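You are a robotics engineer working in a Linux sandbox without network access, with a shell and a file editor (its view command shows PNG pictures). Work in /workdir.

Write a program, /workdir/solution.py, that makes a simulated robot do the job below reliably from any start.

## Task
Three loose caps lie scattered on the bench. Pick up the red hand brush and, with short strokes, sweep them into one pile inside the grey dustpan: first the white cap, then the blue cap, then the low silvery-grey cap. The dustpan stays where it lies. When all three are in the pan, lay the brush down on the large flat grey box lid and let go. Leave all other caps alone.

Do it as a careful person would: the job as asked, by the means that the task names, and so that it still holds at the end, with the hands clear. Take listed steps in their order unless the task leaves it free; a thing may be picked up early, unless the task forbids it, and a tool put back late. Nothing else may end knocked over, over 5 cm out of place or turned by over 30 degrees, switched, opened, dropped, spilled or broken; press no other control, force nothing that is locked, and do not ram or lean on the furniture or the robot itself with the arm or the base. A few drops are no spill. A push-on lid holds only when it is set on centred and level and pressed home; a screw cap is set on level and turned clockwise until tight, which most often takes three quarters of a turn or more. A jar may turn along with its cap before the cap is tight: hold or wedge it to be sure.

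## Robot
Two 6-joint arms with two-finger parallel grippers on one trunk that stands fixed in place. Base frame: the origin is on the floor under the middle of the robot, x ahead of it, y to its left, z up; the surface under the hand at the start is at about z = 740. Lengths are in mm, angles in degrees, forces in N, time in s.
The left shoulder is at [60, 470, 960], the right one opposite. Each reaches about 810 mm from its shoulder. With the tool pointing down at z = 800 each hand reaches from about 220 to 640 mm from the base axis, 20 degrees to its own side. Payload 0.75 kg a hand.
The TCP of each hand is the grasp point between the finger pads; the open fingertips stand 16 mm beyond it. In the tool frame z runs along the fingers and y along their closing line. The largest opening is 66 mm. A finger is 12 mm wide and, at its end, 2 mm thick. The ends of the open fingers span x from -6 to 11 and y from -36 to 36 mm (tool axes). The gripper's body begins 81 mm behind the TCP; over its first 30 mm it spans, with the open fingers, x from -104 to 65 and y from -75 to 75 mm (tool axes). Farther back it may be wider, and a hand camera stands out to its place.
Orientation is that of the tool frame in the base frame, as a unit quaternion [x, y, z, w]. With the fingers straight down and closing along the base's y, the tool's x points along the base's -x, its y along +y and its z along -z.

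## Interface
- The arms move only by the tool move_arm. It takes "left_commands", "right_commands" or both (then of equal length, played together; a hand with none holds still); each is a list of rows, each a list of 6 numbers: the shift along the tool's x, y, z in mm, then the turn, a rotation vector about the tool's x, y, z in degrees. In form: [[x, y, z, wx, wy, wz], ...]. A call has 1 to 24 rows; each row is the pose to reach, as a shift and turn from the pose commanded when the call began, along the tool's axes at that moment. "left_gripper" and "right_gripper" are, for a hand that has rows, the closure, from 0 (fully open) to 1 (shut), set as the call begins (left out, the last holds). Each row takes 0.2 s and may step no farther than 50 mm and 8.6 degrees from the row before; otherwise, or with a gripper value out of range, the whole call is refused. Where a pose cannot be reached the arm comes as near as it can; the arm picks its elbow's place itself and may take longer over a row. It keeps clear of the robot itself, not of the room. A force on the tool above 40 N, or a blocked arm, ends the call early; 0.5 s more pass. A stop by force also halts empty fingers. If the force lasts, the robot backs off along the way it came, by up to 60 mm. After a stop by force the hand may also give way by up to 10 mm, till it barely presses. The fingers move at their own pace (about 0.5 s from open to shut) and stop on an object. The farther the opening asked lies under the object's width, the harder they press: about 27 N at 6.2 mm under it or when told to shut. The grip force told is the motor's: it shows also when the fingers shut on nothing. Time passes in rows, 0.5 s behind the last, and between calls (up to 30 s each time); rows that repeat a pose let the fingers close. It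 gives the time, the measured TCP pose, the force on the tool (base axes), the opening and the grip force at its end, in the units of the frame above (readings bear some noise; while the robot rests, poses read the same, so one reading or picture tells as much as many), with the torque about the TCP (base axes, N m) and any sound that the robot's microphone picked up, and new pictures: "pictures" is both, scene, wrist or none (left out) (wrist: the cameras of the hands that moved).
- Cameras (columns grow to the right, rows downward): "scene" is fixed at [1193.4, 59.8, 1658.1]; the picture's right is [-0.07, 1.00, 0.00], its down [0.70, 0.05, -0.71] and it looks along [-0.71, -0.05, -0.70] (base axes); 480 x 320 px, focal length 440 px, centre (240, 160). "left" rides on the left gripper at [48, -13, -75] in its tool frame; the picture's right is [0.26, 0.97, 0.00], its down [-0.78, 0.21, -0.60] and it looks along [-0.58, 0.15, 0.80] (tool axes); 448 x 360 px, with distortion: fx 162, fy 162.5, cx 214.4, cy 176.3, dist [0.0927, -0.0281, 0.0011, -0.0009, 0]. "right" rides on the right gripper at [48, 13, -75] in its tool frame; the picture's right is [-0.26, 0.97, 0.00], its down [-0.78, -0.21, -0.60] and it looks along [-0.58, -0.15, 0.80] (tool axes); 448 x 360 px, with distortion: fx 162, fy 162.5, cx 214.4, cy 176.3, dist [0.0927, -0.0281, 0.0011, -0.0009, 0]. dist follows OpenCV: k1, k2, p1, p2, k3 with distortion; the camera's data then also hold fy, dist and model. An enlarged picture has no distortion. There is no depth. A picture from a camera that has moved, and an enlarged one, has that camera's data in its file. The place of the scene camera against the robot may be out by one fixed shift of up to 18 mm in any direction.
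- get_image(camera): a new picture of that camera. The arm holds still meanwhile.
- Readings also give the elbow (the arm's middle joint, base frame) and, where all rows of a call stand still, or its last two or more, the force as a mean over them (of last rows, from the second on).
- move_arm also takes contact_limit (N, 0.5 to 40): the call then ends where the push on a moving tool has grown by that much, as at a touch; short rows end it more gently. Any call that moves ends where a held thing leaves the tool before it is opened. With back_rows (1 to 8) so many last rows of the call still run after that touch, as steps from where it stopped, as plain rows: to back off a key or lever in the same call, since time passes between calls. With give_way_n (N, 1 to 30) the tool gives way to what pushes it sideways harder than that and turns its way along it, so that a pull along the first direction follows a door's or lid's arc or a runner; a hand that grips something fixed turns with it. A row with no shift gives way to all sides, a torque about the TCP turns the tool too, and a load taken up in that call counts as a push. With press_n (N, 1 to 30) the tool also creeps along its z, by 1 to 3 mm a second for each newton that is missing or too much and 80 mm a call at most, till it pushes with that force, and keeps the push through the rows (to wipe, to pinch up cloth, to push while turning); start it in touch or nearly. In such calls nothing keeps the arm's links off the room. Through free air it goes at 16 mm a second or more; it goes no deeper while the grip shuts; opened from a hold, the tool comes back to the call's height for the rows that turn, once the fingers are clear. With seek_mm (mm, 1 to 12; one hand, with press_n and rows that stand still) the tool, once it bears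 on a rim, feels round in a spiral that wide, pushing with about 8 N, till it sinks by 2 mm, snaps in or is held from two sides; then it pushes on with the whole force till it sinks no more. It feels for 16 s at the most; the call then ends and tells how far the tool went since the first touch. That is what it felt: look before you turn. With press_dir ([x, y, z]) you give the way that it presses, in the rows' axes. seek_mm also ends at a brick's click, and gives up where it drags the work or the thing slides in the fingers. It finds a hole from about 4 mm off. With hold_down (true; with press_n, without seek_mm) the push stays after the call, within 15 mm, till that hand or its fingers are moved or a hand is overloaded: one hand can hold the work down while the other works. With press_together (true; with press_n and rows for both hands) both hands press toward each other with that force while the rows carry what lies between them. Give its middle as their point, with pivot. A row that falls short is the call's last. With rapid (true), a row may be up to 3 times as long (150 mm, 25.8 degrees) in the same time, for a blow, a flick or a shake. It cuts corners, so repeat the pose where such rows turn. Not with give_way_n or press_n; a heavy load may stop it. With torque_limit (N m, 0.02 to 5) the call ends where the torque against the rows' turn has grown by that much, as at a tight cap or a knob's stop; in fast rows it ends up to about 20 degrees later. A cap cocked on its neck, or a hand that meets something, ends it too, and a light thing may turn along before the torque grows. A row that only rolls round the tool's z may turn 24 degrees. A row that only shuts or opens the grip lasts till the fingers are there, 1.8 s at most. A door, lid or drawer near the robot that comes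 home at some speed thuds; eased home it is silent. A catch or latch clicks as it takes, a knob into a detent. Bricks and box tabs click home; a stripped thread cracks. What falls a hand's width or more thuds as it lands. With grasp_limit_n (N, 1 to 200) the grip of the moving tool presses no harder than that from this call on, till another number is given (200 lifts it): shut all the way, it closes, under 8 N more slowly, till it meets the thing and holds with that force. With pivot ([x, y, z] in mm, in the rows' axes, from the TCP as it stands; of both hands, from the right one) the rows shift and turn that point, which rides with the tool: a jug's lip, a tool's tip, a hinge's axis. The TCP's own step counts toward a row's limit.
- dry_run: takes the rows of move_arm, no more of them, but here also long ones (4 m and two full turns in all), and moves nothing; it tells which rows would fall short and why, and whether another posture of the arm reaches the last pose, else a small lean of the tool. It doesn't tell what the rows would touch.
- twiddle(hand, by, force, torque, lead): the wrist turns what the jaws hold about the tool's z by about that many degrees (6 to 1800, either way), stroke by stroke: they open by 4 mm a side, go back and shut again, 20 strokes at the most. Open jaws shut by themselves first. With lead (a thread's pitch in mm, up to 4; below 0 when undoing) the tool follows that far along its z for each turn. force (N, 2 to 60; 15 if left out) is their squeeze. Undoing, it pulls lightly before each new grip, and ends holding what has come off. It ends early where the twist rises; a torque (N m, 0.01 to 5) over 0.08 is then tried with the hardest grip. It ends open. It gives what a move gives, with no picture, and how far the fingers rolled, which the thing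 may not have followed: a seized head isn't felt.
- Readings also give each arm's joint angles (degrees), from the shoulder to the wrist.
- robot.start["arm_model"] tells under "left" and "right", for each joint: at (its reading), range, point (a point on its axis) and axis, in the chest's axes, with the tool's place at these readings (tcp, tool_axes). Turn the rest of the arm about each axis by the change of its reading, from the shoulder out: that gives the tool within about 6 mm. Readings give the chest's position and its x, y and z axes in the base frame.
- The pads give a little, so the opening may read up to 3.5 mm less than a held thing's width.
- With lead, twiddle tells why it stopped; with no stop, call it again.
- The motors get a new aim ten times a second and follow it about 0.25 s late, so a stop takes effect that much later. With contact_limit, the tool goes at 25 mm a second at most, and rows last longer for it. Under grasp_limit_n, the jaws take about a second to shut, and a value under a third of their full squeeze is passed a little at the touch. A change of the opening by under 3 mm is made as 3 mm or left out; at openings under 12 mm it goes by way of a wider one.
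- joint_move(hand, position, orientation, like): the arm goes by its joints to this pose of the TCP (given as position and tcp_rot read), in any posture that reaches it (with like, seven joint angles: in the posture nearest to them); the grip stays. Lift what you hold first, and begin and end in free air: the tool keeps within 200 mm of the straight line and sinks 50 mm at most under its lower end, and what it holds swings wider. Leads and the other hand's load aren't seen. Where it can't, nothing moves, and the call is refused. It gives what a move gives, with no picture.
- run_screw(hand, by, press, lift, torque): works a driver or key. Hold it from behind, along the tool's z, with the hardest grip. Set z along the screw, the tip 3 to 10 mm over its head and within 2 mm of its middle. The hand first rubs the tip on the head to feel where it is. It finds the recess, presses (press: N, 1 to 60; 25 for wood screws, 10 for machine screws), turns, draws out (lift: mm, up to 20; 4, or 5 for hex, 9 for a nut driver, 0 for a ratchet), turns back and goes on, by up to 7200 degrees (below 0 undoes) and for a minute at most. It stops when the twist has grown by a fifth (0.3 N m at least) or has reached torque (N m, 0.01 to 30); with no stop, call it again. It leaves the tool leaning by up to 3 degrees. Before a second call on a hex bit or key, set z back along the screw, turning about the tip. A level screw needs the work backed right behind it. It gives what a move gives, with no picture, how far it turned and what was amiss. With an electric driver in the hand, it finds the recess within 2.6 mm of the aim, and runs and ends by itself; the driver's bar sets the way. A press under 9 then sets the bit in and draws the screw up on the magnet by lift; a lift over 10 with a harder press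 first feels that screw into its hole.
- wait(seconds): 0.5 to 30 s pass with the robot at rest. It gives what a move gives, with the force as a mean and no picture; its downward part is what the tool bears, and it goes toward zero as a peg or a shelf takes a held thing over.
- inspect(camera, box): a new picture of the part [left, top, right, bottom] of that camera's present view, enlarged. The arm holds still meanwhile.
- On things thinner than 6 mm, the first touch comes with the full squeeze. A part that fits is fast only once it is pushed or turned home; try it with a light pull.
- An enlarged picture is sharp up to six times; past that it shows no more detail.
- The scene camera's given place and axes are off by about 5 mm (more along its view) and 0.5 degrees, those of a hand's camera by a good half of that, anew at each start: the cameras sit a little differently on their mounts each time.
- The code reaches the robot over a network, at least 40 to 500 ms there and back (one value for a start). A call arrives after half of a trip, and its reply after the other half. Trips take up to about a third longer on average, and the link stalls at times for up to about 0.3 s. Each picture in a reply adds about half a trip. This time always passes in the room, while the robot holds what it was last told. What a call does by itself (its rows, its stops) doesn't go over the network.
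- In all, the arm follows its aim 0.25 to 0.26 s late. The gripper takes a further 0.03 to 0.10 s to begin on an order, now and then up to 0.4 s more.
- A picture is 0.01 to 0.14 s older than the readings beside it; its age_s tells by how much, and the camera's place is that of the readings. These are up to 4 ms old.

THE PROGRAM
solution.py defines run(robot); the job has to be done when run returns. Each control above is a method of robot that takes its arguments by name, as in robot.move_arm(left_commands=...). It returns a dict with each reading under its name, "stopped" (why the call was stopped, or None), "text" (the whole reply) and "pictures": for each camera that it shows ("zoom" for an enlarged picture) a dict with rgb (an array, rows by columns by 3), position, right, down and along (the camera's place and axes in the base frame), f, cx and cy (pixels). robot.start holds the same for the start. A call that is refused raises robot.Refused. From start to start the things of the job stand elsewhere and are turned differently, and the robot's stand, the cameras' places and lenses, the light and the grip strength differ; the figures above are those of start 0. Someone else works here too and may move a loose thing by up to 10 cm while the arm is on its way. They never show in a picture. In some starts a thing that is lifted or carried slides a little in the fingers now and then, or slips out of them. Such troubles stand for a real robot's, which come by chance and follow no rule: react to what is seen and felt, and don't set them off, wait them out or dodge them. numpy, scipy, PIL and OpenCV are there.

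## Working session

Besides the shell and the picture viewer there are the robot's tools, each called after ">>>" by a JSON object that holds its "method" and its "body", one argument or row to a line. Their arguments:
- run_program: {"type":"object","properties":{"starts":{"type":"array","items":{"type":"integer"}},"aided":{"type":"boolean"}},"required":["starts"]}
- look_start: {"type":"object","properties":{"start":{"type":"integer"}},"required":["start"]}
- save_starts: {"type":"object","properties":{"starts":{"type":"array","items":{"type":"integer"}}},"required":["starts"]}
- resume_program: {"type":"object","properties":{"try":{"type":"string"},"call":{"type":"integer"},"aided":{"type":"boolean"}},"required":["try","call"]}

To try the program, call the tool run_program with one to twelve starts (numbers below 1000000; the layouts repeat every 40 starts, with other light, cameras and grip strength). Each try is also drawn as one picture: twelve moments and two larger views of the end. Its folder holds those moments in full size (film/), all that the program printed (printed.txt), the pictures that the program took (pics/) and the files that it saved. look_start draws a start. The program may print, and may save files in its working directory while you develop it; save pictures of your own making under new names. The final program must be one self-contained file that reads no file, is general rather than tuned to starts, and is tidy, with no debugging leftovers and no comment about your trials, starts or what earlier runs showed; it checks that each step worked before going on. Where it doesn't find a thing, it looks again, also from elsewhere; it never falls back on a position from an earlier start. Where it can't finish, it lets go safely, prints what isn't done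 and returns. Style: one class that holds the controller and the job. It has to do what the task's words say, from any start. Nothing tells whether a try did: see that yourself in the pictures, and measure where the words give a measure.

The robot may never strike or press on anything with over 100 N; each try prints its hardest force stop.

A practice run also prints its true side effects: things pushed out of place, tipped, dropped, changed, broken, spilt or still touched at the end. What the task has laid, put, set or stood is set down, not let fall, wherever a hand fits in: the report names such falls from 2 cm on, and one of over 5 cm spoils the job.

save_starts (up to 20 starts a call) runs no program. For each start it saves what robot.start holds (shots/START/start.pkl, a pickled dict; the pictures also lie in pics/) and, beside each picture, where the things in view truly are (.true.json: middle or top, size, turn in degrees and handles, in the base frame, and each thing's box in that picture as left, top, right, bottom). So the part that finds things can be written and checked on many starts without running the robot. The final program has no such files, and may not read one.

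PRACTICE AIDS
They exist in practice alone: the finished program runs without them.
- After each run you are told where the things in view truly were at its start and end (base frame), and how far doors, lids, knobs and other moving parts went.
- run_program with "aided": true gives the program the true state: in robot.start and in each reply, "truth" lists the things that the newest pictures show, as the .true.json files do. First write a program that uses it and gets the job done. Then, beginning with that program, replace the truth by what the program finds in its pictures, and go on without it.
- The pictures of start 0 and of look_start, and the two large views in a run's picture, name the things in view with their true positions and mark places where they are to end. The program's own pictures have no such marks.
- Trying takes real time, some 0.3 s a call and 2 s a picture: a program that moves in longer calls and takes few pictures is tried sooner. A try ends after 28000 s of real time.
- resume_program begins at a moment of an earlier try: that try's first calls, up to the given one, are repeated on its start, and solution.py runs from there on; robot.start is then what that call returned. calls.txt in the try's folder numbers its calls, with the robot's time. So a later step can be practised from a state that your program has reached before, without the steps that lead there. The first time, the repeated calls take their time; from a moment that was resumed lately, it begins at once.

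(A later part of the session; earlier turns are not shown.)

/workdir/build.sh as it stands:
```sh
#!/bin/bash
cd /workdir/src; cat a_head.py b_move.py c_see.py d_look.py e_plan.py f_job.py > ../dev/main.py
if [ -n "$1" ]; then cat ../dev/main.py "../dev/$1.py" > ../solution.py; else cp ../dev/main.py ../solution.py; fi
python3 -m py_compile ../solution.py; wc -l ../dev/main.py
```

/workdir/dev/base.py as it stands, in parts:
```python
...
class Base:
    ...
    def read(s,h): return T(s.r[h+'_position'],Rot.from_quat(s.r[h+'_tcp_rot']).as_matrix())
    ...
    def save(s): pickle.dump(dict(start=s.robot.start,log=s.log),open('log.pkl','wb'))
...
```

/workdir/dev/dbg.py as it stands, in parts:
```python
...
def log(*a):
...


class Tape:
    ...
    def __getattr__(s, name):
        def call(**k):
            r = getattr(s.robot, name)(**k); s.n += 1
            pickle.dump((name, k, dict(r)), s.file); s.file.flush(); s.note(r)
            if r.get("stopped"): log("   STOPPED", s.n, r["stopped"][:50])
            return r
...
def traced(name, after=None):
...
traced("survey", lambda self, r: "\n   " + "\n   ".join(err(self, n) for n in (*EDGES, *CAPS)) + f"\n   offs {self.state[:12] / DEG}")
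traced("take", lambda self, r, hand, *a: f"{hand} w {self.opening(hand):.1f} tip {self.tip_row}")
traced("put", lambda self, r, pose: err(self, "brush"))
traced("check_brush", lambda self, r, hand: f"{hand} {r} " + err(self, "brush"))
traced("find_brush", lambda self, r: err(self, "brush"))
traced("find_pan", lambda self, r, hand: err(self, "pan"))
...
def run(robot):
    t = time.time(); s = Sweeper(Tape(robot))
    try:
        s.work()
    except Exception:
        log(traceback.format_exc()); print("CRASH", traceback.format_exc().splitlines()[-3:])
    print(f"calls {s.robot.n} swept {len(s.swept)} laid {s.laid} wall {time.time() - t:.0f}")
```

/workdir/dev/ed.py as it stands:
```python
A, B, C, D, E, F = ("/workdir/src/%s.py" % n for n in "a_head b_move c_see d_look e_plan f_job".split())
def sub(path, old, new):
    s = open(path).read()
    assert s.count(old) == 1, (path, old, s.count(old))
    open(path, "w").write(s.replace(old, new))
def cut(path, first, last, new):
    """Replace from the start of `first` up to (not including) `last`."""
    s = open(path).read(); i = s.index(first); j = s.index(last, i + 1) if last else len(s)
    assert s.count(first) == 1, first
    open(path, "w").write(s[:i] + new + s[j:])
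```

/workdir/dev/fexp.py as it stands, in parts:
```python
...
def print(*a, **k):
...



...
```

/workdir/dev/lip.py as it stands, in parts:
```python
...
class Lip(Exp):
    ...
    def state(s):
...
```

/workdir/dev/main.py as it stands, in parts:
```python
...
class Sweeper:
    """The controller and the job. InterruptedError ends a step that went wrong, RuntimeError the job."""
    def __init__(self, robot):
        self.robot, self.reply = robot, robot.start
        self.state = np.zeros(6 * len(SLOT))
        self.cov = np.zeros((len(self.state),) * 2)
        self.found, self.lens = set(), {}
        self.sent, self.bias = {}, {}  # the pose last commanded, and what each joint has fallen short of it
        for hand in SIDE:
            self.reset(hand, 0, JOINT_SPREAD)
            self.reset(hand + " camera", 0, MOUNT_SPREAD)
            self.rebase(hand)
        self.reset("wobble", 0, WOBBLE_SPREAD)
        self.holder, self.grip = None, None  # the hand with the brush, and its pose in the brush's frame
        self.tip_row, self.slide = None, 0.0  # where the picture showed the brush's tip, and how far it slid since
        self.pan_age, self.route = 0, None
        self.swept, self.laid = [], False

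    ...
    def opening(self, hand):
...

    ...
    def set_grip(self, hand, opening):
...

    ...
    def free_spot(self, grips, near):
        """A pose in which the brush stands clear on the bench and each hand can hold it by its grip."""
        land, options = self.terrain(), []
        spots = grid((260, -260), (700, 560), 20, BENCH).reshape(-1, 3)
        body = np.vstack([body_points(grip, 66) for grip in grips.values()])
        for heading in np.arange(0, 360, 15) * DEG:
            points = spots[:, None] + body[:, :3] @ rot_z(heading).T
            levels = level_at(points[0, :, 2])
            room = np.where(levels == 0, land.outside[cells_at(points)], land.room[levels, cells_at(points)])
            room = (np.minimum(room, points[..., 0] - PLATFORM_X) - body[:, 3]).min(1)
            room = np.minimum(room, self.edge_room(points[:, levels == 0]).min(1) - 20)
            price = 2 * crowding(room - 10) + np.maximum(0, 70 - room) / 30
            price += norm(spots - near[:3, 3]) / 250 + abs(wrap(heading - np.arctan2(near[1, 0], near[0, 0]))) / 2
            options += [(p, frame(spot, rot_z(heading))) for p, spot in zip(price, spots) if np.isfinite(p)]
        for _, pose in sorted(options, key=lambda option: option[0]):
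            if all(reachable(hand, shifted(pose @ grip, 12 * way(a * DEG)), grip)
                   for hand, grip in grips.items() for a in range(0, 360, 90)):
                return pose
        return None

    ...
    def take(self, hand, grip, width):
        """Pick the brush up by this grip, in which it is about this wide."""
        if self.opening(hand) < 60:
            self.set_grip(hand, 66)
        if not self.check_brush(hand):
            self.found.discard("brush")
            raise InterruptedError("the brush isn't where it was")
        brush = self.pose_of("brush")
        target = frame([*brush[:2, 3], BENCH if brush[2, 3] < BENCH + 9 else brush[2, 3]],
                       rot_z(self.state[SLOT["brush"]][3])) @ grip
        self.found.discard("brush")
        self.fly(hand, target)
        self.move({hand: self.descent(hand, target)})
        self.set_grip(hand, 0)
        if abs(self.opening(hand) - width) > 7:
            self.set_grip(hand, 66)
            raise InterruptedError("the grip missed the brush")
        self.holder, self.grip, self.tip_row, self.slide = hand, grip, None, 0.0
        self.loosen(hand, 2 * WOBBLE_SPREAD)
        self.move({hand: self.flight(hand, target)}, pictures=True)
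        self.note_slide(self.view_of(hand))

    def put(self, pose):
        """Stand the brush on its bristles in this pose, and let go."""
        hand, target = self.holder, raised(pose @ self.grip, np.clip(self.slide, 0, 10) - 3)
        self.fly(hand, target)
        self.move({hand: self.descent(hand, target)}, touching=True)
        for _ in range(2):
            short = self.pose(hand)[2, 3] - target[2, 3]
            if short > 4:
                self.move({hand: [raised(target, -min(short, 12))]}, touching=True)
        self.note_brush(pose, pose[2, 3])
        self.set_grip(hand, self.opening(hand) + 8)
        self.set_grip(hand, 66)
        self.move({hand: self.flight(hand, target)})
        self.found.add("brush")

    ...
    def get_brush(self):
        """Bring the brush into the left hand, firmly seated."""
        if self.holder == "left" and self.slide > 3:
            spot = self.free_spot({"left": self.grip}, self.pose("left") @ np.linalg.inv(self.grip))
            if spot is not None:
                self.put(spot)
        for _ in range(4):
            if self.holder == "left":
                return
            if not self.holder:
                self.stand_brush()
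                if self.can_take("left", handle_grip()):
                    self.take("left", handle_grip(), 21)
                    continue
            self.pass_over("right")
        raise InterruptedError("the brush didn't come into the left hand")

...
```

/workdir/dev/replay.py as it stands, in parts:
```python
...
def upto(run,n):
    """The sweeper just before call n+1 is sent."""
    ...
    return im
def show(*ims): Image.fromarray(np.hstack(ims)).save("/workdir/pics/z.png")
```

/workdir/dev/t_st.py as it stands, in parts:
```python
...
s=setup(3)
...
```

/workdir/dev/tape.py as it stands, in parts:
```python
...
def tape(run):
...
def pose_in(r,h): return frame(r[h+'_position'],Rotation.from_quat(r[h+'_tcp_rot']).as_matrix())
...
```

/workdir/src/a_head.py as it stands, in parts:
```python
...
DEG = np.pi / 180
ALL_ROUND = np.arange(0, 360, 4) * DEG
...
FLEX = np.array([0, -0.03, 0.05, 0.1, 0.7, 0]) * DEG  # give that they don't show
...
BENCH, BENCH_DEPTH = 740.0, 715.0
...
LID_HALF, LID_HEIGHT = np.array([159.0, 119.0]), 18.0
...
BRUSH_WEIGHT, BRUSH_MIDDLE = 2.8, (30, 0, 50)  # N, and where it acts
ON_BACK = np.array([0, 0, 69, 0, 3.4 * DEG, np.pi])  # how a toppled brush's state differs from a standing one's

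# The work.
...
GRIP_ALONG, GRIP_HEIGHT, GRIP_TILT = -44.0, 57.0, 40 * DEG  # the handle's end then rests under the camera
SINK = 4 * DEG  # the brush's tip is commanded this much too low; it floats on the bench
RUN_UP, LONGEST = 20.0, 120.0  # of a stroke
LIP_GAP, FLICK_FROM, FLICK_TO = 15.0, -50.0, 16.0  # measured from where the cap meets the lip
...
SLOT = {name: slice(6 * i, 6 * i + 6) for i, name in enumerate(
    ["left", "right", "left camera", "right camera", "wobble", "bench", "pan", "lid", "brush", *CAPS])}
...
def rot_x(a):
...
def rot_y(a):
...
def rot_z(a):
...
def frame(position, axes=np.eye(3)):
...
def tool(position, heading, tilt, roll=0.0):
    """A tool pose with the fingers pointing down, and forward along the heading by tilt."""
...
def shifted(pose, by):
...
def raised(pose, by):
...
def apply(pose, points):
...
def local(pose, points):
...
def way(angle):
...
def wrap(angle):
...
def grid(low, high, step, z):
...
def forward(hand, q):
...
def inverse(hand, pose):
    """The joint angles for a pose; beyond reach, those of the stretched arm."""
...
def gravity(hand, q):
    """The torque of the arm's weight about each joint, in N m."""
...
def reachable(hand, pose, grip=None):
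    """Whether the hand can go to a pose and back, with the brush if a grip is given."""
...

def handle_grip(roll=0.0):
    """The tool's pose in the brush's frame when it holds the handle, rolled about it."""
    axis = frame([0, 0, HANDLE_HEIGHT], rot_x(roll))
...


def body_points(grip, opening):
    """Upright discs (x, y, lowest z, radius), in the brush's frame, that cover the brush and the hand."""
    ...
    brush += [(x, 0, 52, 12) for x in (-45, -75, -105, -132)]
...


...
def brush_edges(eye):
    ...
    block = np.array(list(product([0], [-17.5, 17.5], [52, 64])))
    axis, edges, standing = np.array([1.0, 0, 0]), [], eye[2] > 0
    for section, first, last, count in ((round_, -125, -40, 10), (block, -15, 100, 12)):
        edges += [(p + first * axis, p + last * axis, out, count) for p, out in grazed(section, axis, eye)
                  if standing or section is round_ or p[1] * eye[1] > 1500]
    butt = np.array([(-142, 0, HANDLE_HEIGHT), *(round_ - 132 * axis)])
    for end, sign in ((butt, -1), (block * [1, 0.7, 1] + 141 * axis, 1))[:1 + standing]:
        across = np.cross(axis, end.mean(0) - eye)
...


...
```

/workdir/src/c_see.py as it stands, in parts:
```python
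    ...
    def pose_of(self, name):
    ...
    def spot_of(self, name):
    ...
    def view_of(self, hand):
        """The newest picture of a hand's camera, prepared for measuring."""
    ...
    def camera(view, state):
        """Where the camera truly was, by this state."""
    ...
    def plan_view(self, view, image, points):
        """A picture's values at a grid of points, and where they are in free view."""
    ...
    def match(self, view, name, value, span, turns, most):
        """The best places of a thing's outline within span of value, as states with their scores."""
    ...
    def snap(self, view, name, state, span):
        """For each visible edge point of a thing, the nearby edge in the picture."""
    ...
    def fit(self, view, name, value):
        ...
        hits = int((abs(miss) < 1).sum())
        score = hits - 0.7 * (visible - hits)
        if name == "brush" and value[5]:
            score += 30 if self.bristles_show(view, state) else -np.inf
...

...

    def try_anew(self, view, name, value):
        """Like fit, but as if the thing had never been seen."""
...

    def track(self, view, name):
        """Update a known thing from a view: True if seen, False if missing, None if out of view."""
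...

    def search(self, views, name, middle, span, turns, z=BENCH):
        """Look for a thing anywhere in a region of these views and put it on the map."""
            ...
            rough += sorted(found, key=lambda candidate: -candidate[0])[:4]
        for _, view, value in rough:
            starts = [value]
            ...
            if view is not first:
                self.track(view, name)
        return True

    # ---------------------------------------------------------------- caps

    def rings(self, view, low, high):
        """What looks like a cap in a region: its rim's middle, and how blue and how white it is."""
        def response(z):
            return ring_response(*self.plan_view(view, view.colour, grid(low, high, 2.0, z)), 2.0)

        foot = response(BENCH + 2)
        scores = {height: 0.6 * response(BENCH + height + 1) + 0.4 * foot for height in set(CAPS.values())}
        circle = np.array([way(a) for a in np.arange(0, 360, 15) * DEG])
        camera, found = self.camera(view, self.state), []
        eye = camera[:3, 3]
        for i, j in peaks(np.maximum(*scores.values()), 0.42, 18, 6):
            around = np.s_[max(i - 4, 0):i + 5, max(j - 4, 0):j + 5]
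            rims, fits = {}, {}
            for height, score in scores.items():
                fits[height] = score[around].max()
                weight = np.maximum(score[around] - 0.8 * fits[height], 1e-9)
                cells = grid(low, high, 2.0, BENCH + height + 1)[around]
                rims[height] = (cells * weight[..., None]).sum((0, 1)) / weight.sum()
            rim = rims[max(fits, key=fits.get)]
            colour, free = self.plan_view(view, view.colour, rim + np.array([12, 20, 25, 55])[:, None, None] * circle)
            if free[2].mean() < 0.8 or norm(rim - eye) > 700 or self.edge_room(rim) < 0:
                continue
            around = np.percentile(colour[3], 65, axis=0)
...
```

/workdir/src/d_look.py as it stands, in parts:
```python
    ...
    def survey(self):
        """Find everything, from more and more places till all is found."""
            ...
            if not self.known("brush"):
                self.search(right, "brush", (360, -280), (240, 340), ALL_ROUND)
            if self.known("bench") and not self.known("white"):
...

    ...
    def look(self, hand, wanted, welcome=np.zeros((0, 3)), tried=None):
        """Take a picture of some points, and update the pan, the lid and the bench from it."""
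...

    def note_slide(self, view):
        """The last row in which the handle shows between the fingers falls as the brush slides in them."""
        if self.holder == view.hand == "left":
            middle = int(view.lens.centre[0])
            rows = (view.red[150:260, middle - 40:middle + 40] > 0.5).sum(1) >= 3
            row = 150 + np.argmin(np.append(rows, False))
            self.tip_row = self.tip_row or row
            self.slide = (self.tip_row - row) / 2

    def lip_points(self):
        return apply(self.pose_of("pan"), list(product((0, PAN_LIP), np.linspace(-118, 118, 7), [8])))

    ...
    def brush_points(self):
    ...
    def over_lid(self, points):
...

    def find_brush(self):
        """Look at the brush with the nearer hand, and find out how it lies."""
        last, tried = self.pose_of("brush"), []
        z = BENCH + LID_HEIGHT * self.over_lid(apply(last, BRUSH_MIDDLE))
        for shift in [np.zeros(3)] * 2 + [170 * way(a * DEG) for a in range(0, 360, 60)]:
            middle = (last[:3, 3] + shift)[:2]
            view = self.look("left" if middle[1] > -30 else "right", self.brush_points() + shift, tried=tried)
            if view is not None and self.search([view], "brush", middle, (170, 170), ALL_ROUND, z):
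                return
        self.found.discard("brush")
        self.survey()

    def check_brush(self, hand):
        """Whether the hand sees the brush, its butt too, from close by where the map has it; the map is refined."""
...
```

```bash
cd /workdir/dev && cat > inhand.py <<'EOF'
from tape import *
from scipy.optimize import least_squares
def true_brush(r):
    b=[t for t in r.get("truth",[]) if t["name"]=="hand brush"]
    if not b: return None
    b=b[0]; d=np.array(b["handles"][0])-b["centre"]; ext=b["foot_top_z"][1]-b["foot_top_z"][0]
    def res(v):
        R=rot_z(v[0])@rot_y(v[1])@rot_x(v[2])
        return [*(R@[-85,0,24]-d),(np.arccos(R[2,2])/DEG-b["tilt"]),wrap(v[0]-b["yaw"]*DEG)/DEG,abs(R[2])@[284,36,78]-ext]
    v=min((least_squares(res,[b["yaw"]*DEG,0.05,r0]) for r0 in (-0.3,0.3,3.1)),key=lambda o:o.cost).x
    R=rot_z(v[0])@rot_y(v[1])@rot_x(v[2]); return frame(b["centre"]-R@[0,0,39],R),v
if __name__=="__main__":
    T=tape(sys.argv[1]); h=sys.argv[2]
    for i in range(int(sys.argv[3]),min(len(T),int(sys.argv[4]))):
        r=T[i][2]; t=true_brush(r)
        if t is None or (len(sys.argv)>5 and not r["pictures"]): continue
        p=pose_in(r,h); rel=handle_grip()@np.linalg.inv(p)@t[0]
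        e=Rotation.from_matrix(rel[:3,:3]).as_euler("ZYX")/DEG
        print(i,"%.0fs"%r["time_s"],"brush",t[0][:3,3],"pitch roll",t[1][1:]/DEG,"| in hand ypr",e,"grip at",local(t[0],p[:3,3]),"w",r[h+"_gripper_width"],"pic" if r["pictures"] else "")
EOF
python3 inhand.py 035_start3 left 19 33; python3 inhand.py 035_start7 left 21 93 p
```

```text
19 61s brush [ 320. -157.  740.] pitch roll [-0.   0.1] | in hand ypr [ 2.5 -0.6 -2.3] grip at [-43.8  -1.6 118.2] w 65.9 
20 63s brush [ 320.4 -157.   740. ] pitch roll [-0.  -0.9] | in hand ypr [ 1.6 -0.3 -2.8] grip at [-41.7  -6.4  50.1] w 65.9 
21 64s brush [ 314. -157.  740.] pitch roll [-0.  -0.1] | in hand ypr [-2.  -0.7 -2. ] grip at [-42.4  -1.6  47.7] w 19.5 
22 67s brush [ 311.5 -153.7  847. ] pitch roll [ 0.3 -0.8] | in hand ypr [-1.8 -0.9 -2.8] grip at [-41.8  -0.8  47.7] w 19.5 pic
23 71s brush [604.9  56.1 850. ] pitch roll [0.2 0. ] | in hand ypr [-1.7 -0.2 -2.3] grip at [-42.2  -1.8  48.5] w 19.5 pic
24 75s brush [576.8  26.4 880.9] pitch roll [17.3 27.3] | in hand ypr [-1.8 -0.5 -2.7] grip at [-41.1  -0.9  49.7] w 19.5 
25 79s brush [496.4  -6.2 777.9] pitch roll [14.1 29. ] | in hand ypr [ 0.2 -3.5 -1.1] grip at [-40.5  -1.1  50.3] w 19.1 
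26 82s brush [524.4  34.5 848.1] pitch roll [-3.1  0. ] | in hand ypr [ 0.2 -3.7 -1.8] grip at [-42.3  -2.6  48.4] w 19.1 pic
27 83s brush [559.   16.8 855.1] pitch roll [-3.3  1. ] | in hand ypr [-0.2 -3.3 -0.9] grip at [-41.9  -2.3  47.9] w 19.1 
28 85s brush [558.2  19.1 746.1] pitch roll [-3.2 -0.6] | in hand ypr [ 0.  -3.3 -2.2] grip at [-42.2  -2.1  48.5] w 19.1 
29 87s brush [573.8  26.4 741.8] pitch roll [ 0.3 21.8] | in hand ypr [-8.1 -0.  19.7] grip at [-47.2  -3.5  55.6] w 27.7 
30 89s brush [575.   24.1 758. ] pitch roll [-0. 90.] | in hand ypr [-16.8  -0.3  88. ] grip at [-44.5  34.5  31.2] w 65.9 
31 90s brush [575.   24.1 758. ] pitch roll [-0. 90.] | in hand ypr [-17.    0.1  87.8] grip at [-41.7 101.1  28.7] w 65.9 
32 92s brush [575.   24.1 758. ] pitch roll [-0. 90.] | in hand ypr [-16.8  -3.7  89.3] grip at [-178.2  210.6  107.9] w 65.9 pic
22 69s brush [ 360.  -153.4  844.4] pitch roll [0.9 7.7] | in hand ypr [-3.5 -2.5  7.4] grip at [-46.2  -0.3  46.9] w 20.9 pic
23 73s brush [587.8 138.6 848.4] pitch roll [0.4 7.8] | in hand ypr [-4.  -2.1  6.4] grip at [-42.1   0.1  47.7] w 20.9 pic
26 84s brush [687.3 158.9 850.3] pitch roll [-1.4 -7.1] | in hand ypr [ 0.3 -4.3 -7.2] grip at [-41.5  -4.2  46.2] w 20.9 pic
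29 98s brush [622.5 396.7 938.1] pitch roll [12.4  6.2] | in hand ypr [-3.8 -4.3  6.7] grip at [-41.2  -2.1  49.5] w 20.9 pic
32 109s brush [650.3 465.7 942.2] pitch roll [12.5  6.5] | in hand ypr [-3.2 -4.2  6.7] grip at [-40.8  -3.5  49.2] w 20.9 pic
35 120s brush [599.8 424.8 852.4] pitch roll [-3.8  7.2] | in hand ypr [-2.6 -6.   5.5] grip at [-40.8  -2.3  49.1] w 20.9 pic
38 131s brush [623.2 512.5 940. ] pitch roll [11.2  6.5] | in hand ypr [-2.9 -5.8  7.1] grip at [-40.3  -4.2  50. ] w 20.9 pic
41 141s brush [491.9 294.9 884.8] pitch roll [10.   6.3] | in hand ypr [-3.9 -1.7  6.1] grip at [-39.2  -2.5  58.3] w 20.9 pic
44 153s brush [676.6 497.4 853.5] pitch roll [-5.1  7.5] | in hand ypr [-1.2 -7.6  8.6] grip at [-37.2  -9.1  49.5] w 20.9 pic
48 162s brush [690.5 487.3 852.3] pitch roll [-3.4 -6.4] | in hand ypr [ 0.9 -6.1 -4.9] grip at [-37.   -6.5  47.8] w 20.9 pic
51 172s brush [638.5 524.  852.3] pitch roll [-3.1 -6.7] | in hand ypr [ 1.2 -5.3 -5.8] grip at [-36.3  -9.8  47.7] w 20.9 pic
52 174s brush [503.5 611.1 914.3] pitch roll [-1.6  6.8] | in hand ypr [-1.4 -3.4  8.4] grip at [-37.2 -11.1  49.7] w 20.9 pic
55 187s brush [471.2 569.1 915.3] pitch roll [-1.1  6.7] | in hand ypr [-1.7 -3.   8.1] grip at [-38.5 -10.3  48.8] w 20.6 pic
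56 191s brush [553.7 127.2 854.3] pitch roll [0.3 7.2] | in hand ypr [-2.  -1.9  8.6] grip at [-41.5  -4.6  47.5] w 20.6 pic
59 203s brush [637.4 175.4 854.3] pitch roll [0.3 7.4] | in hand ypr [-2.2 -1.8  8.4] grip at [-41.   -5.1  47.2] w 20.6 pic
63 218s brush [649.1 395.  942.4] pitch roll [13.5  7. ] | in hand ypr [-4.2 -3.3  7.9] grip at [-41.3  -2.6  48.9] w 20.6 pic
67 232s brush [643.4 461.3 942.3] pitch roll [13.7  5.2] | in hand ypr [-3.7 -3.2  5.2] grip at [-40.7  -3.1  49.6] w 20.9 pic
70 243s brush [622.  380.7 882.2] pitch roll [13.6  4.8] | in hand ypr [-3.9 -2.6  3.7] grip at [-42.   -1.3  50.3] w 20.6 pic
73 253s brush [596.9 414.6 854.3] pitch roll [-0.9  6.9] | in hand ypr [-3.2 -2.9  4.7] grip at [-41.3  -1.9  48.4] w 20.6 pic
76 265s brush [504.5 421.5 944.8] pitch roll [10.2  6. ] | in hand ypr [-4.3 -4.6  4.2] grip at [-41.1   1.   51. ] w 20.6 pic
79 276s brush [666.6 468.7 884.1] pitch roll [12.1  6.5] | in hand ypr [-3.3 -4.6  6.2] grip at [-41.5  -4.2  50. ] w 20.6 pic
82 284s brush [670.3 458.1 852.3] pitch roll [-2.7 -6.7] | in hand ypr [ 1.2 -5.3 -6. ] grip at [-38.3  -8.9  46.5] w 20.6 pic
86 293s brush [689.1 445.2 854.2] pitch roll [-1.9 -5.9] | in hand ypr [ 1.  -4.4 -4.7] grip at [-38.5  -7.1  47.3] w 20.6 pic
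92 308s brush [538.1 -22.  808.9] pitch roll [  3.3 179.2] | in hand ypr [-10.9  -1.6 178. ] grip at [-201.1    1.8 -152.3] w 65.5 pic
```

```bash
cd /workdir/dev && python3 inhand.py 035_start34 left 19 115 p | cut -d' ' -f1,2 --complement | sed 's/.*| //' | paste -d' ' <(python3 inhand.py 035_start34 left 19 115 p | cut -d' ' -f1,2) - | head -34; grep -o "slide [-0-9.]*\|take.*\|put.*" ../runs/035_start34/log.txt | tr '\n' ';'
```

```text
22 63s in hand ypr [-7.9  1.6 10.8] grip at [-46.9   5.7  55. ] w 20.4 pic
23 66s in hand ypr [-8.7  0.2 11.8] grip at [-45.5   9.2  52.3] w 20.3 pic
26 78s in hand ypr [-7.9 -6.6  7.5] grip at [-45.1   9.6  44.6] w 19.8 pic
29 90s in hand ypr [-5.6 -1.4 -2.9] grip at [-41.8   8.6  56.7] w 19.9 pic
33 106s in hand ypr [-5.9 -0.8  7.8] grip at [-42.3   5.6  56.7] w 19.9 pic
36 120s in hand ypr [-5.  -0.7 -4.3] grip at [-46.8   6.8  58.6] w 19.9 pic
40 134s in hand ypr [-7.1 -5.3  3.5] grip at [-42.2   8.1  49.2] w 20.0 pic
44 141s in hand ypr [-7.4 -5.3  5.3] grip at [-43.1   8.2  48.4] w 20.0 pic
48 149s in hand ypr [-4.8 -4.6 -7.6] grip at [-40.9   7.8  48.8] w 20.0 pic
51 159s in hand ypr [-3.4 -4.4 -8.8] grip at [-39.8   2.7  49.3] w 20.0 pic
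55 175s in hand ypr [-5.6  1.5 -1.8] grip at [-45.9   6.5  58.7] w 20.1 pic
56 179s in hand ypr [-5.9  1.1  0.2] grip at [-45.5   7.   58.8] w 20.1 pic
59 192s in hand ypr [-6.7 -7.8  2.5] grip at [-40.1   5.3  46.9] w 20.1 pic
63 208s in hand ypr [-5.7 -4.5  0.7] grip at [-39.5  -0.8  54.4] w 20.2 pic
66 220s in hand ypr [-5.8 -2.7  1.2] grip at [-42.2   0.5  55.2] w 20.1 pic
71 237s in hand ypr [-6.7 -4.7  1.5] grip at [-40.1   8.   48.8] w 20.2 pic
74 246s in hand ypr [-4.1 -4.7 -6.1] grip at [-38.9   3.5  49.1] w 20.2 pic
76 255s in hand ypr [-6.2 -0.   7.9] grip at [-41.6   2.4  55.3] w 20.2 pic
79 271s in hand ypr [-5.8  1.   6.4] grip at [-42.2   5.6  56.3] w 20.2 pic
82 285s in hand ypr [-7.1  1.2  2.7] grip at [-44.9   9.5  57.4] w 20.2 pic
86 295s in hand ypr [-6.4  1.1 -2.3] grip at [-42.1  11.1  57.3] w 20.2 pic
90 305s in hand ypr [-6.8  1.4 -0.7] grip at [-41.3  11.4  57.1] w 20.2 pic
93 315s in hand ypr [-6.6  2.1 -0.5] grip at [-43.4   9.9  57.8] w 20.2 pic
94 317s in hand ypr [-5.8  2.   6.1] grip at [-38.8   4.1  56.7] w 20.2 pic
101 337s in hand ypr [-107.7   19.3   35.9] grip at [-469.1  -52.8  362.9] w 66.0 pic
102 343s in hand ypr [-107.7   19.3   35.6] grip at [-469.3  -53.   363.8] w 66.0 pic
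106 354s in hand ypr [-107.6   19.1   34.5] grip at [-479.7  -45.8  258.2] w 66.0 pic
113 370s in hand ypr [ 81.8 -12.4 -38. ] grip at [801.6 129.2 348.8] w 66.0 pic
114 375s in hand ypr [ 81.8 -12.4 -38. ] grip at [801.9 129.6 349. ] w 66.0 pic
take right w 33.6 tip None;put brush[ 340 -120]/-90/r0/z0 e[7 1]/0.0;take left w 20.4 tip 181;slide -3.5;slide -14.0;slide -13.5;slide -15.0;slide -14.5;slide -3.0;slide -3.0;slide -3.0;slide -1.5;slide -12.5;slide -1.5;slide -2.0;slide -12.5;slide -11.0;slide -2.0;slide -1.0;slide -13.0;slide -13.0;slide -13.0;slide -11.0;slide -11.5;slide -11.5;put brush[360  60]/-90/r0/z0 e[7 2]/4.0;take right w 32.7 tip None;put brush[ 571 -247]/98/r0/z18 e[4 1]/-0.2;
```

```bash
cd /workdir/dev && python3 - <<'EOF'
from replay import *
T=tape("035_start34")
def crop(i):
    im=T[i][2]["pictures"]["left"]["rgb"][70:260,110:350].astype(float); im=(255*(im/255)**0.6).astype(np.uint8)
    im=cv2.resize(im,None,fx=1.5,fy=1.5,interpolation=cv2.INTER_CUBIC); cv2.putText(im,str(i),(5,20),0,0.7,(0,255,0),2); return im
Image.fromarray(np.vstack([np.hstack([crop(i) for i in r]) for r in ((23,26,29,40),(55,59,76,79))])).save("/workdir/pics/z.png")
EOF
```

```text
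(no output)
```

View /workdir/pics/z.png

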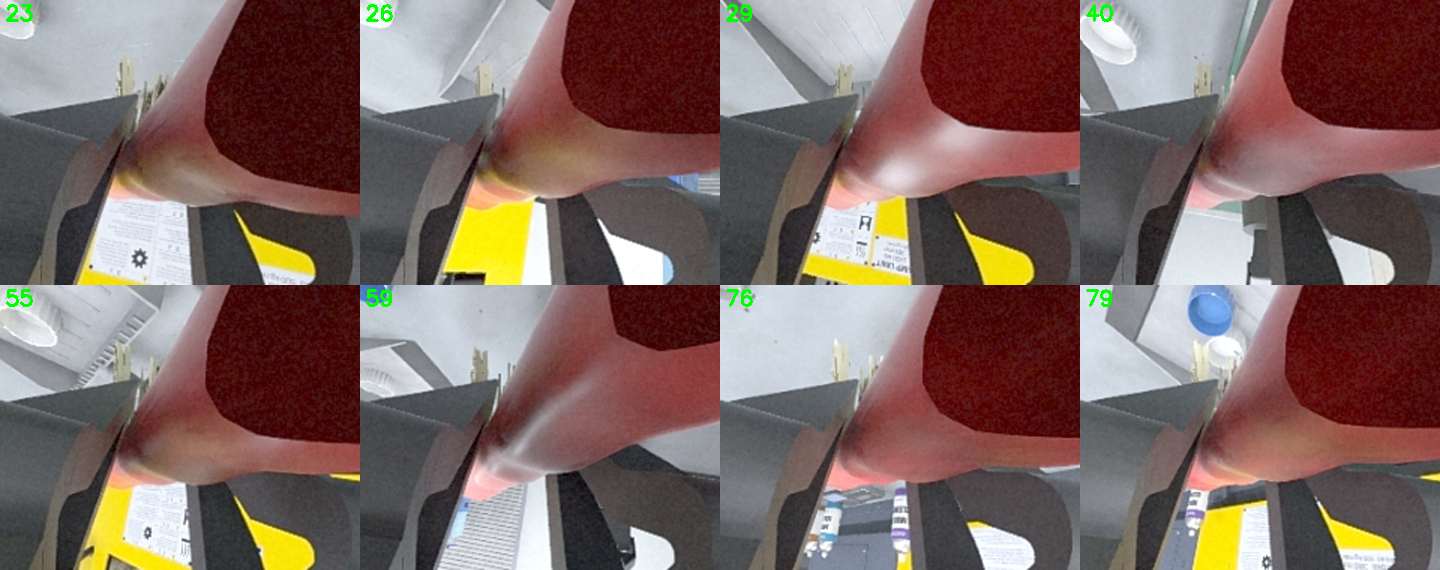

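```bash
cd /workdir/dev && python3 - <<'EOF'
from ed import *
p="/workdir/dev/dbg.py"
sub(p,'pickle.dump((name, k, dict(r)), s.file)','pickle.dump((name, k, dict(r, state=s.me.state.copy(), holder=s.me.holder)), s.file)')
sub(p,'s = Sweeper(Tape(robot))\n','s = Sweeper(Tape(robot)); s.robot.me = s\n')
p="/workdir/dev/inhand.py"
sub(p,'p=pose_in(r,h); rel','q=inverse(h,pose_in(r,h)); p=forward(h,q+last[SLOT[h]]+FLEX*gravity(h,q)); rel')
sub(p,'T=tape(sys.argv[1]); h=sys.argv[2]','T=tape(sys.argv[1]); h=sys.argv[2]; last=T[-1][2]["state"]')
EOF
cat > t_tip.py <<'EOF'
from replay import *
from inhand import true_brush
def tip(pic):
    colour=np.log(cv2.GaussianBlur(pic["rgb"].astype(np.float32),(0,0),0.7)+15); red=np.clip((colour[...,0]-colour[...,1:].max(-1)-0.1)/0.6,0,1)
    m=int(pic["cx"]); rows=(red[150:260,m-40:m+5]>0.25).sum(1)>=4
    rows=cv2.morphologyEx(np.uint8(rows)[:,None],cv2.MORPH_CLOSE,np.ones((17,1)))[:,0]
    return 150+np.argmin(np.append(rows,0))
if __name__=="__main__":
  for run in sys.argv[1:]:
    T=tape(run); o=[]
    for i,(n,k,r) in enumerate(T):
        if "left" in r.get("pictures",{}) and 10<r["left_gripper_width"]<25: o.append(int(tip(r["pictures"]["left"])))
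    print(run,o)
EOF
python3 t_tip.py 035_start34 035_start7 035_start3 034_start0; ls ../runs | grep start34; ls ../runs/0*start34/pics | head -5
```

```text
035_start34 [216, 203, 210, 210, 213, 211, 209, 208, 207, 200, 207, 207, 213, 211, 210, 206, 200, 207, 208, 207, 205, 205, 204, 204]
035_start7 [206, 204, 206, 205, 205, 210, 208, 210, 212, 209, 209, 206, 206, 206, 206, 206, 207, 203, 206, 210, 207, 208, 206]
035_start3 [215, 210, 211]
034_start0 [260, 260, 260, 260, 260, 260, 260, 260, 260, 260, 260, 260, 260, 260, 260, 260, 260, 260]
009_start34
010_start34
011_start34
012_start34
013_start34
014_start34
015_start34
016_start34
035_start34
../runs/009_start34/pics:
000_left.json
000_left.png
000_right.json
000_right.png
```

```bash
cd /workdir/dev && python3 - <<'EOF'
from replay import *
from inhand import true_brush
for run,n0,n1 in (("035_start7",86,92),("035_start3",26,30),("035_start34",94,100),("034_start0",70,76)):
    s,T=upto(run,n0); h="left"
    for i in range(n0,n1):
        r=T[i][2]; t=true_brush(r); q=inverse(h,pose_in(r,h)); p=forward(h,q+s.state[SLOT[h]]+FLEX*gravity(h,q))
        rel=handle_grip()@np.linalg.inv(p)@t[0]; e=Rotation.from_matrix(rel[:3,:3]).as_euler("ZYX")/DEG
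        print(run[-7:],i,len(T[i][1].get("left_commands",[])),"brush",t[0][:3,3],t[1][1:]/DEG,"| in hand",e,"grip at",local(t[0],p[:3,3]),"tcp",p[:3,3],"w",r[h+"_gripper_width"])
EOF
```

```text
_start7 86 9 brush [689.1 445.2 854.2] [-1.9 -5.9] | in hand [-0.3 -2.  -6.3] grip at [-31.   -0.   53.4] tcp [669.8 472.3 906.3] w 20.6
_start7 87 16 brush [579.4  31.7 852.4] [0.8 7.7] | in hand [-2.4  0.6  8.3] grip at [-36.9  -5.3  52.3] tcp [542.2  40.8 904. ] w 20.6
_start7 88 7 brush [574.4  24.  744.2] [-0.9 -6.3] | in hand [ 0.  -1.3 -6.1] grip at [-36.6  -6.5  52. ] tcp [541.5  41.9 796.1] w 20.6
_start7 89 3 brush [589.8  44.  743.2] [-0.2 26.9] | in hand [-7.3 -0.7 27. ] grip at [-37.4  -3.7  60.8] tcp [541.2  42.2 795.6] w 27.5
_start7 90 3 brush [538.1 -22.  808.9] [  3.3 179.2] | in hand [ -9.7   3.1 179.4] grip at [-37.4 -51.2  14.5] tcp [541.3  41.7 795.9] w 65.5
_start7 91 7 brush [538.1 -22.  808.9] [  3.3 179.2] | in hand [ -9.6   3.9 179.4] grip at [-39.  -49.7 -54.5] tcp [542.9  39.7 864.9] w 65.5
_start3 26 12 brush [524.4  34.5 848.1] [-3.1  0. ] | in hand [-2.1 -3.8  0.2] grip at [-43.   -0.7  52. ] tcp [492.7  67.4 897.7] w 19.1
_start3 27 2 brush [559.   16.8 855.1] [-3.3  1. ] | in hand [-2.5 -3.4  1. ] grip at [-42.8  -0.4  51.9] tcp [527.3  49.8 904.4] w 19.1
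_start3 28 7 brush [558.2  19.1 746.1] [-3.2 -0.6] | in hand [-2.2 -3.4 -0.3] grip at [-41.9  -0.   52.8] tcp [528.1  52.3 796.4] w 19.1
_start3 29 3 brush [573.8  26.4 741.8] [ 0.3 21.8] | in hand [-10.3   0.2  21.7] grip at [-47.5   0.1  58.7] tcp [529.   52.7 796.6] w 27.7
start34 94 6 brush [353.5 577.5 942.9] [12.2  1.4] | in hand [-3.6 -1.5  2.7] grip at [-44.9   5.1  50. ] tcp [ 323.1  591.8 1001.4] w 20.2
start34 95 17 brush [357.7  58.3 851. ] [0.6 2.4] | in hand [-3.6  0.4  2.7] grip at [-46.3   1.6  52.2] tcp [359.9 104.  903.8] w 20.2
start34 96 7 brush [352.6  59.3 740. ] [0.6 2.3] | in hand [-3.7  0.4  2.7] grip at [-46.3   3.   51.9] tcp [356.7 104.9 792.5] w 20.2
start34 97 3 brush [353.  58. 740.] [ 0. -0.] | in hand [-4.  -0.3  0.2] grip at [-47.6   1.4  52.2] tcp [357.8 105.3 792.2] w 28.2
start34 98 3 brush [353.  58. 740.] [ 0. -0.] | in hand [-4.3 -0.   0.2] grip at [-46.6   2.1  53. ] tcp [358.4 104.3 793. ] w 66.0
start34 99 5 brush [353.  58. 740.] [ 0. -0.] | in hand [-3.9  0.1 -0.6] grip at [-45.6   4.2 122.6] tcp [360.4 103.1 862.6] w 66.0
_start0 70 11 brush [318.9 300.6 879.5] [20.4  3.9] | in hand [-0.1  6.6  3.8] grip at [-57.3   0.   46.6] tcp [288.  279.1 943. ] w 18.6
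_start0 71 9 brush [406.5 -16.6 850.3] [6.6 3.5] | in hand [-0.3  6.6  3.7] grip at [-57.9  -0.1  51.9] tcp [355.  -19.7 908.4] w 18.6
_start0 72 7 brush [412.7 -14.6 741.1] [0.5 5. ] | in hand [-0.3  0.5  4.7] grip at [-58.1  -2.   52.3] tcp [355.  -20.3 793.6] w 18.6
_start0 73 3 brush [413. -15. 740.] [0. 0.] | in hand [ 0.5  0.  -0.3] grip at [-58.   -5.2  53.2] tcp [355.  -20.2 793.2] w 26.4
_start0 74 3 brush [413. -14. 740.] [0. 0.] | in hand [ 0.5  0.  -0.3] grip at [-58.   -6.2  53.1] tcp [355.  -20.2 793.1] w 65.4
_start0 75 5 brush [413. -14. 740.] [0. 0.] | in hand [0.2 0.3 0.5] grip at [-53.2  -6.3 123.5] tcp [359.8 -20.3 863.5] w 65.4
```

```bash
cd /workdir/dev && python3 - <<'EOF'
from ed import *
sub(A, "ON_BACK = np.array([0, 0, 69, 0, 3.4 * DEG, np.pi])  # how a toppled brush's state differs from a standing one's\n",
"""# The ways in which the brush can rest (on its bristles, either side, its back): height, pitch, roll.
RESTS = [(0, 0, 0), (18, 0, 90 * DEG), (18, 0, -90 * DEG), (69, 3.4 * DEG, np.pi)]
""")
sub(A, "axis, edges, standing = np.array([1.0, 0, 0]), [], eye[2] > 0", "axis, edges, bare = np.array([1.0, 0, 0]), [], eye[2] > 52 - 0.8 * abs(eye[1])")
sub(A, "if standing or section is round_ or p[1] * eye[1] > 1500]", "if eye[2] > 20 or section is round_ or (p[1] * eye[1] > 1500 and out[2] > 0)]")
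sub(A, "[:1 + standing]", "[:1 + bare]")
cut(A, "def handle_grip(roll=0.0):", "def body_points", '''def handle_grip():
    """The tool's pose in the brush's frame when the left hand holds the handle."""
    return tool([GRIP_ALONG, 0, GRIP_HEIGHT], 0, GRIP_TILT)


def release_grip(hand, grip):
    """The grip as the brush is set down. The left hand tips forward, to take its camera off the handle."""
    return raised(grip @ frame([0, 0, 0], rot_y(12 * DEG)), -7) if hand == "left" else raised(grip, -4)


''')
cut(C, '''        score = hits - 0.7 * (visible - hits)
''', "    def try_anew", '''        return Record(state=state, cov=cov, surprise=surprise, visible=visible, score=hits - 0.7 * (visible - hits),
                      sure=hits >= max(14, 0.55 * visible))

''')
cut(C, "    def search(self, views", '''        for _, view, value in rough:''', '''    def search(self, views, name, middle, span, turns, z=BENCH, pitch=0.0, roll=0.0):
        """Look for a thing anywhere in a region of these views and put it on the map."""
        rough = [(score, view, value) for view in views
                 for value, score in self.match(view, name, np.array([*middle, z, 0, pitch, roll]), span, turns, 2)]
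        results = []
''')
sub(C, "for _, view, value in rough:", "for _, view, value in sorted(rough, key=lambda found: -found[0])[:4]:")
sub(C, '''                self.track(view, name)
        return True

''', '''                self.track(view, name)
        return True

    def search_brush(self, views, middle, span, z=BENCH):
        """Search for the brush in each way that it can rest, and keep the one that all views bear out best."""
        before, outcomes = (self.state, self.cov), []
        for height, pitch, roll in RESTS:
            self.state, self.cov = (part.copy() for part in before)
            if self.search(views, "brush", middle, span, ALL_ROUND, z + height, pitch, roll):
                support = [self.brush_support(view) for view in views]
                outcomes.append((sum(support) + 5 * (roll == 0), self.state, self.cov))
        self.dbg = [(round(o[0]), round(o[1][SLOT["brush"]][5] / DEG)) for o in outcomes]
        _, self.state, self.cov = max(outcomes, key=lambda outcome: outcome[0], default=(0, *before))
        return bool(outcomes)

    def brush_support(self, view):
        """How well a view agrees with the map's brush: in its outline, and in where the yellow bristles are."""
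        points, _, _, visible = self.snap(view, "brush", self.state, 2)
        brush, support = self.pose_of("brush"), 1.7 * len(points) - 0.7 * visible
        eye = local(brush, self.camera(view, self.state)[:3, 3])
        if visible > 20 and eye[2] < abs(eye[1]):
            colour, free = self.plan_view(view, view.colour, apply(brush, grid((10, -8), (110, 9), 4, 22)))
            yellow = colour[..., 1] - colour[..., 2] - np.median(view.colour[:110, :, 1] - view.colour[:110, :, 2])
            support += 15 * free.mean() * np.sign(np.median(yellow) - 0.13)
        return support

''')
sub(D, 'self.search(right, "brush", (360, -280), (240, 340), ALL_ROUND)', 'self.search_brush(right, (360, -280), (240, 340))')
cut(D, "    def find_brush(self):", "    def check_brush", '''    def find_brush(self):
        """Look at the brush from two places or more, with the nearer hand, and find out how it lies."""
        last, views, tried = self.spot_of("brush"), [], []
        points, z = self.brush_points(), BENCH + LID_HEIGHT * self.over_lid(apply(self.pose_of("brush"), BRUSH_MIDDLE))
        for shift in [np.zeros(3)] * 3 + [170 * way(a * DEG) for a in range(0, 360, 60)]:
            view = self.look("left" if (last + shift)[1] > -30 else "right", points + shift, tried=tried)
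            views += [view] if view is not None else []
            if len(views) > 1 and self.search_brush(views[-3:], (last + shift)[:2], (170, 170), z):
                return
        self.found.discard("brush")
        self.survey()

''')
cut(D, "    def note_slide(self, view):", "    def lip_points", '''    def note_slide(self, view):
        """The last row in which the held brush shows between the fingers falls as it slides in them."""
        if self.holder == view.hand == "left":
            middle = int(view.lens.centre[0])
            red = (view.red[150:260, middle - 40:middle + 5] > 0.25).sum(1, keepdims=True) >= 4
            unbroken = cv2.morphologyEx(np.uint8(red), cv2.MORPH_CLOSE, np.ones((17, 1)))
            self.tip_rows.append(150 + np.argmin(np.append(unbroken, 0)))
            self.slide = (np.median(self.tip_rows[:3]) - np.mean(self.tip_rows[-2:])) / 2

''')
sub(B, "self.tip_row, self.slide = None, 0.0  # where the picture showed", "self.tip_rows, self.slide = [], 0.0  # where the pictures showed")
sub(F, "self.holder, self.grip, self.tip_row, self.slide = hand, grip, None, 0.0", "self.holder, self.grip, self.tip_rows, self.slide = hand, grip, [], 0.0")
sub(F, "raised(pose @ self.grip, np.clip(self.slide, 0, 10) - 3)", "raised(pose @ release_grip(self.holder, self.grip), np.clip(self.slide / 2, 0, 6))")
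sub(F, "if short > 4:", "if short > 6:")
sub(F, '''        self.set_grip(hand, self.opening(hand) + 8)
''', '''        for _ in range(2):
            self.set_grip(hand, self.opening(hand) + 6)
''')
s=open(F).read().replace("self.slide > 3", "self.slide > MOST_SLIDE"); open(F,"w").write(s)
sub(A, "RUN_UP, LONGEST", "MOST_SLIDE = 5.5  # once the brush has slid this far in the fingers, it is set down and taken anew\nRUN_UP, LONGEST")
sub(E, '''            if all(reachable(hand, shifted(pose @ grip, 12 * way(a * DEG)), grip)
                   for hand, grip in grips.items() for a in range(0, 360, 90)):''', '''            if all(reachable(hand, shifted(pose @ held, 12 * way(a * DEG)), grip) for hand, grip in grips.items()
                   for held in (grip, release_grip(hand, grip)) for a in range(0, 360, 90)):''')
sub("/workdir/dev/dbg.py", "tip {self.tip_row}", "tip {self.tip_rows}")
sub("/workdir/dev/dbg.py", 'traced("find_brush"', 'traced("search_brush", lambda self, r, *a: self.dbg)\ntraced("find_brush"')
EOF
cd .. && ./build.sh dbg && cd dev && python3 - <<'EOF'
from replay import *
import time
for run,n in (("035_start3",5),("035_start7",5),("035_start32",5),("035_start34",5),("034_start0",5)):
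    t=time.time(); s,T=upto(run,n); print(run,s.state[SLOT["brush"]], s.dbg, round(time.time()-t))
for run,idx,mid,z in (("035_start3",(32,33),(560,20),740),("035_start7",(92,93),(580,20),740),("034_start0",(90,91),(620,-320),758)):
    s,T=upto(run,5); V=[]
    for i in idx:
        s.reply=T[i][2]; V.append(s.view_of(list(s.reply["pictures"])[0]))
    s.search_brush(V,mid,(170,170),z); print(run,s.state[SLOT["brush"]], s.dbg)
EOF
```

```text
1455 ../dev/main.py
035_start3 [ 240.7 -187.9  739.8    4.9    0.     0. ] [(54, 0), (18, 90)] 9
035_start7 [ 361.8 -279.7  740.     1.5    0.     0. ] [(164, 0), (37, 90), (8, -90), (18, 180)] 10
stopping: the brush lies on its side or back; not done: the white cap isn't in the pan, the blue cap isn't in the pan, the grey cap isn't in the pan, the brush isn't on the lid
035_start32 [ 345.4 -185.   809.2    4.2    0.1    3.1] [(16, 0), (34, 90), (26, -90), (48, 180)] 6
035_start34 [ 315.9 -123.8  739.8    5.2    0.     0. ] [(51, 0)] 8
034_start0 [ 347.7 -349.8  739.7    5.5    0.     0. ] [(182, 0), (-28, 180)] 9
035_start3 [576.1  26.  758.3   5.2  -0.    1.6] [(54, 0), (133, 90), (76, -90), (69, 180)]
035_start7 [540.6 -28.  809.6   5.6   0.1   3.1] [(48, 90), (40, -90), (80, 180)]
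034_start0 [ 619.7 -315.8  756.4    1.8    0.     0. ] [(89, 0), (82, 90), (39, -90), (7, 180)]
```

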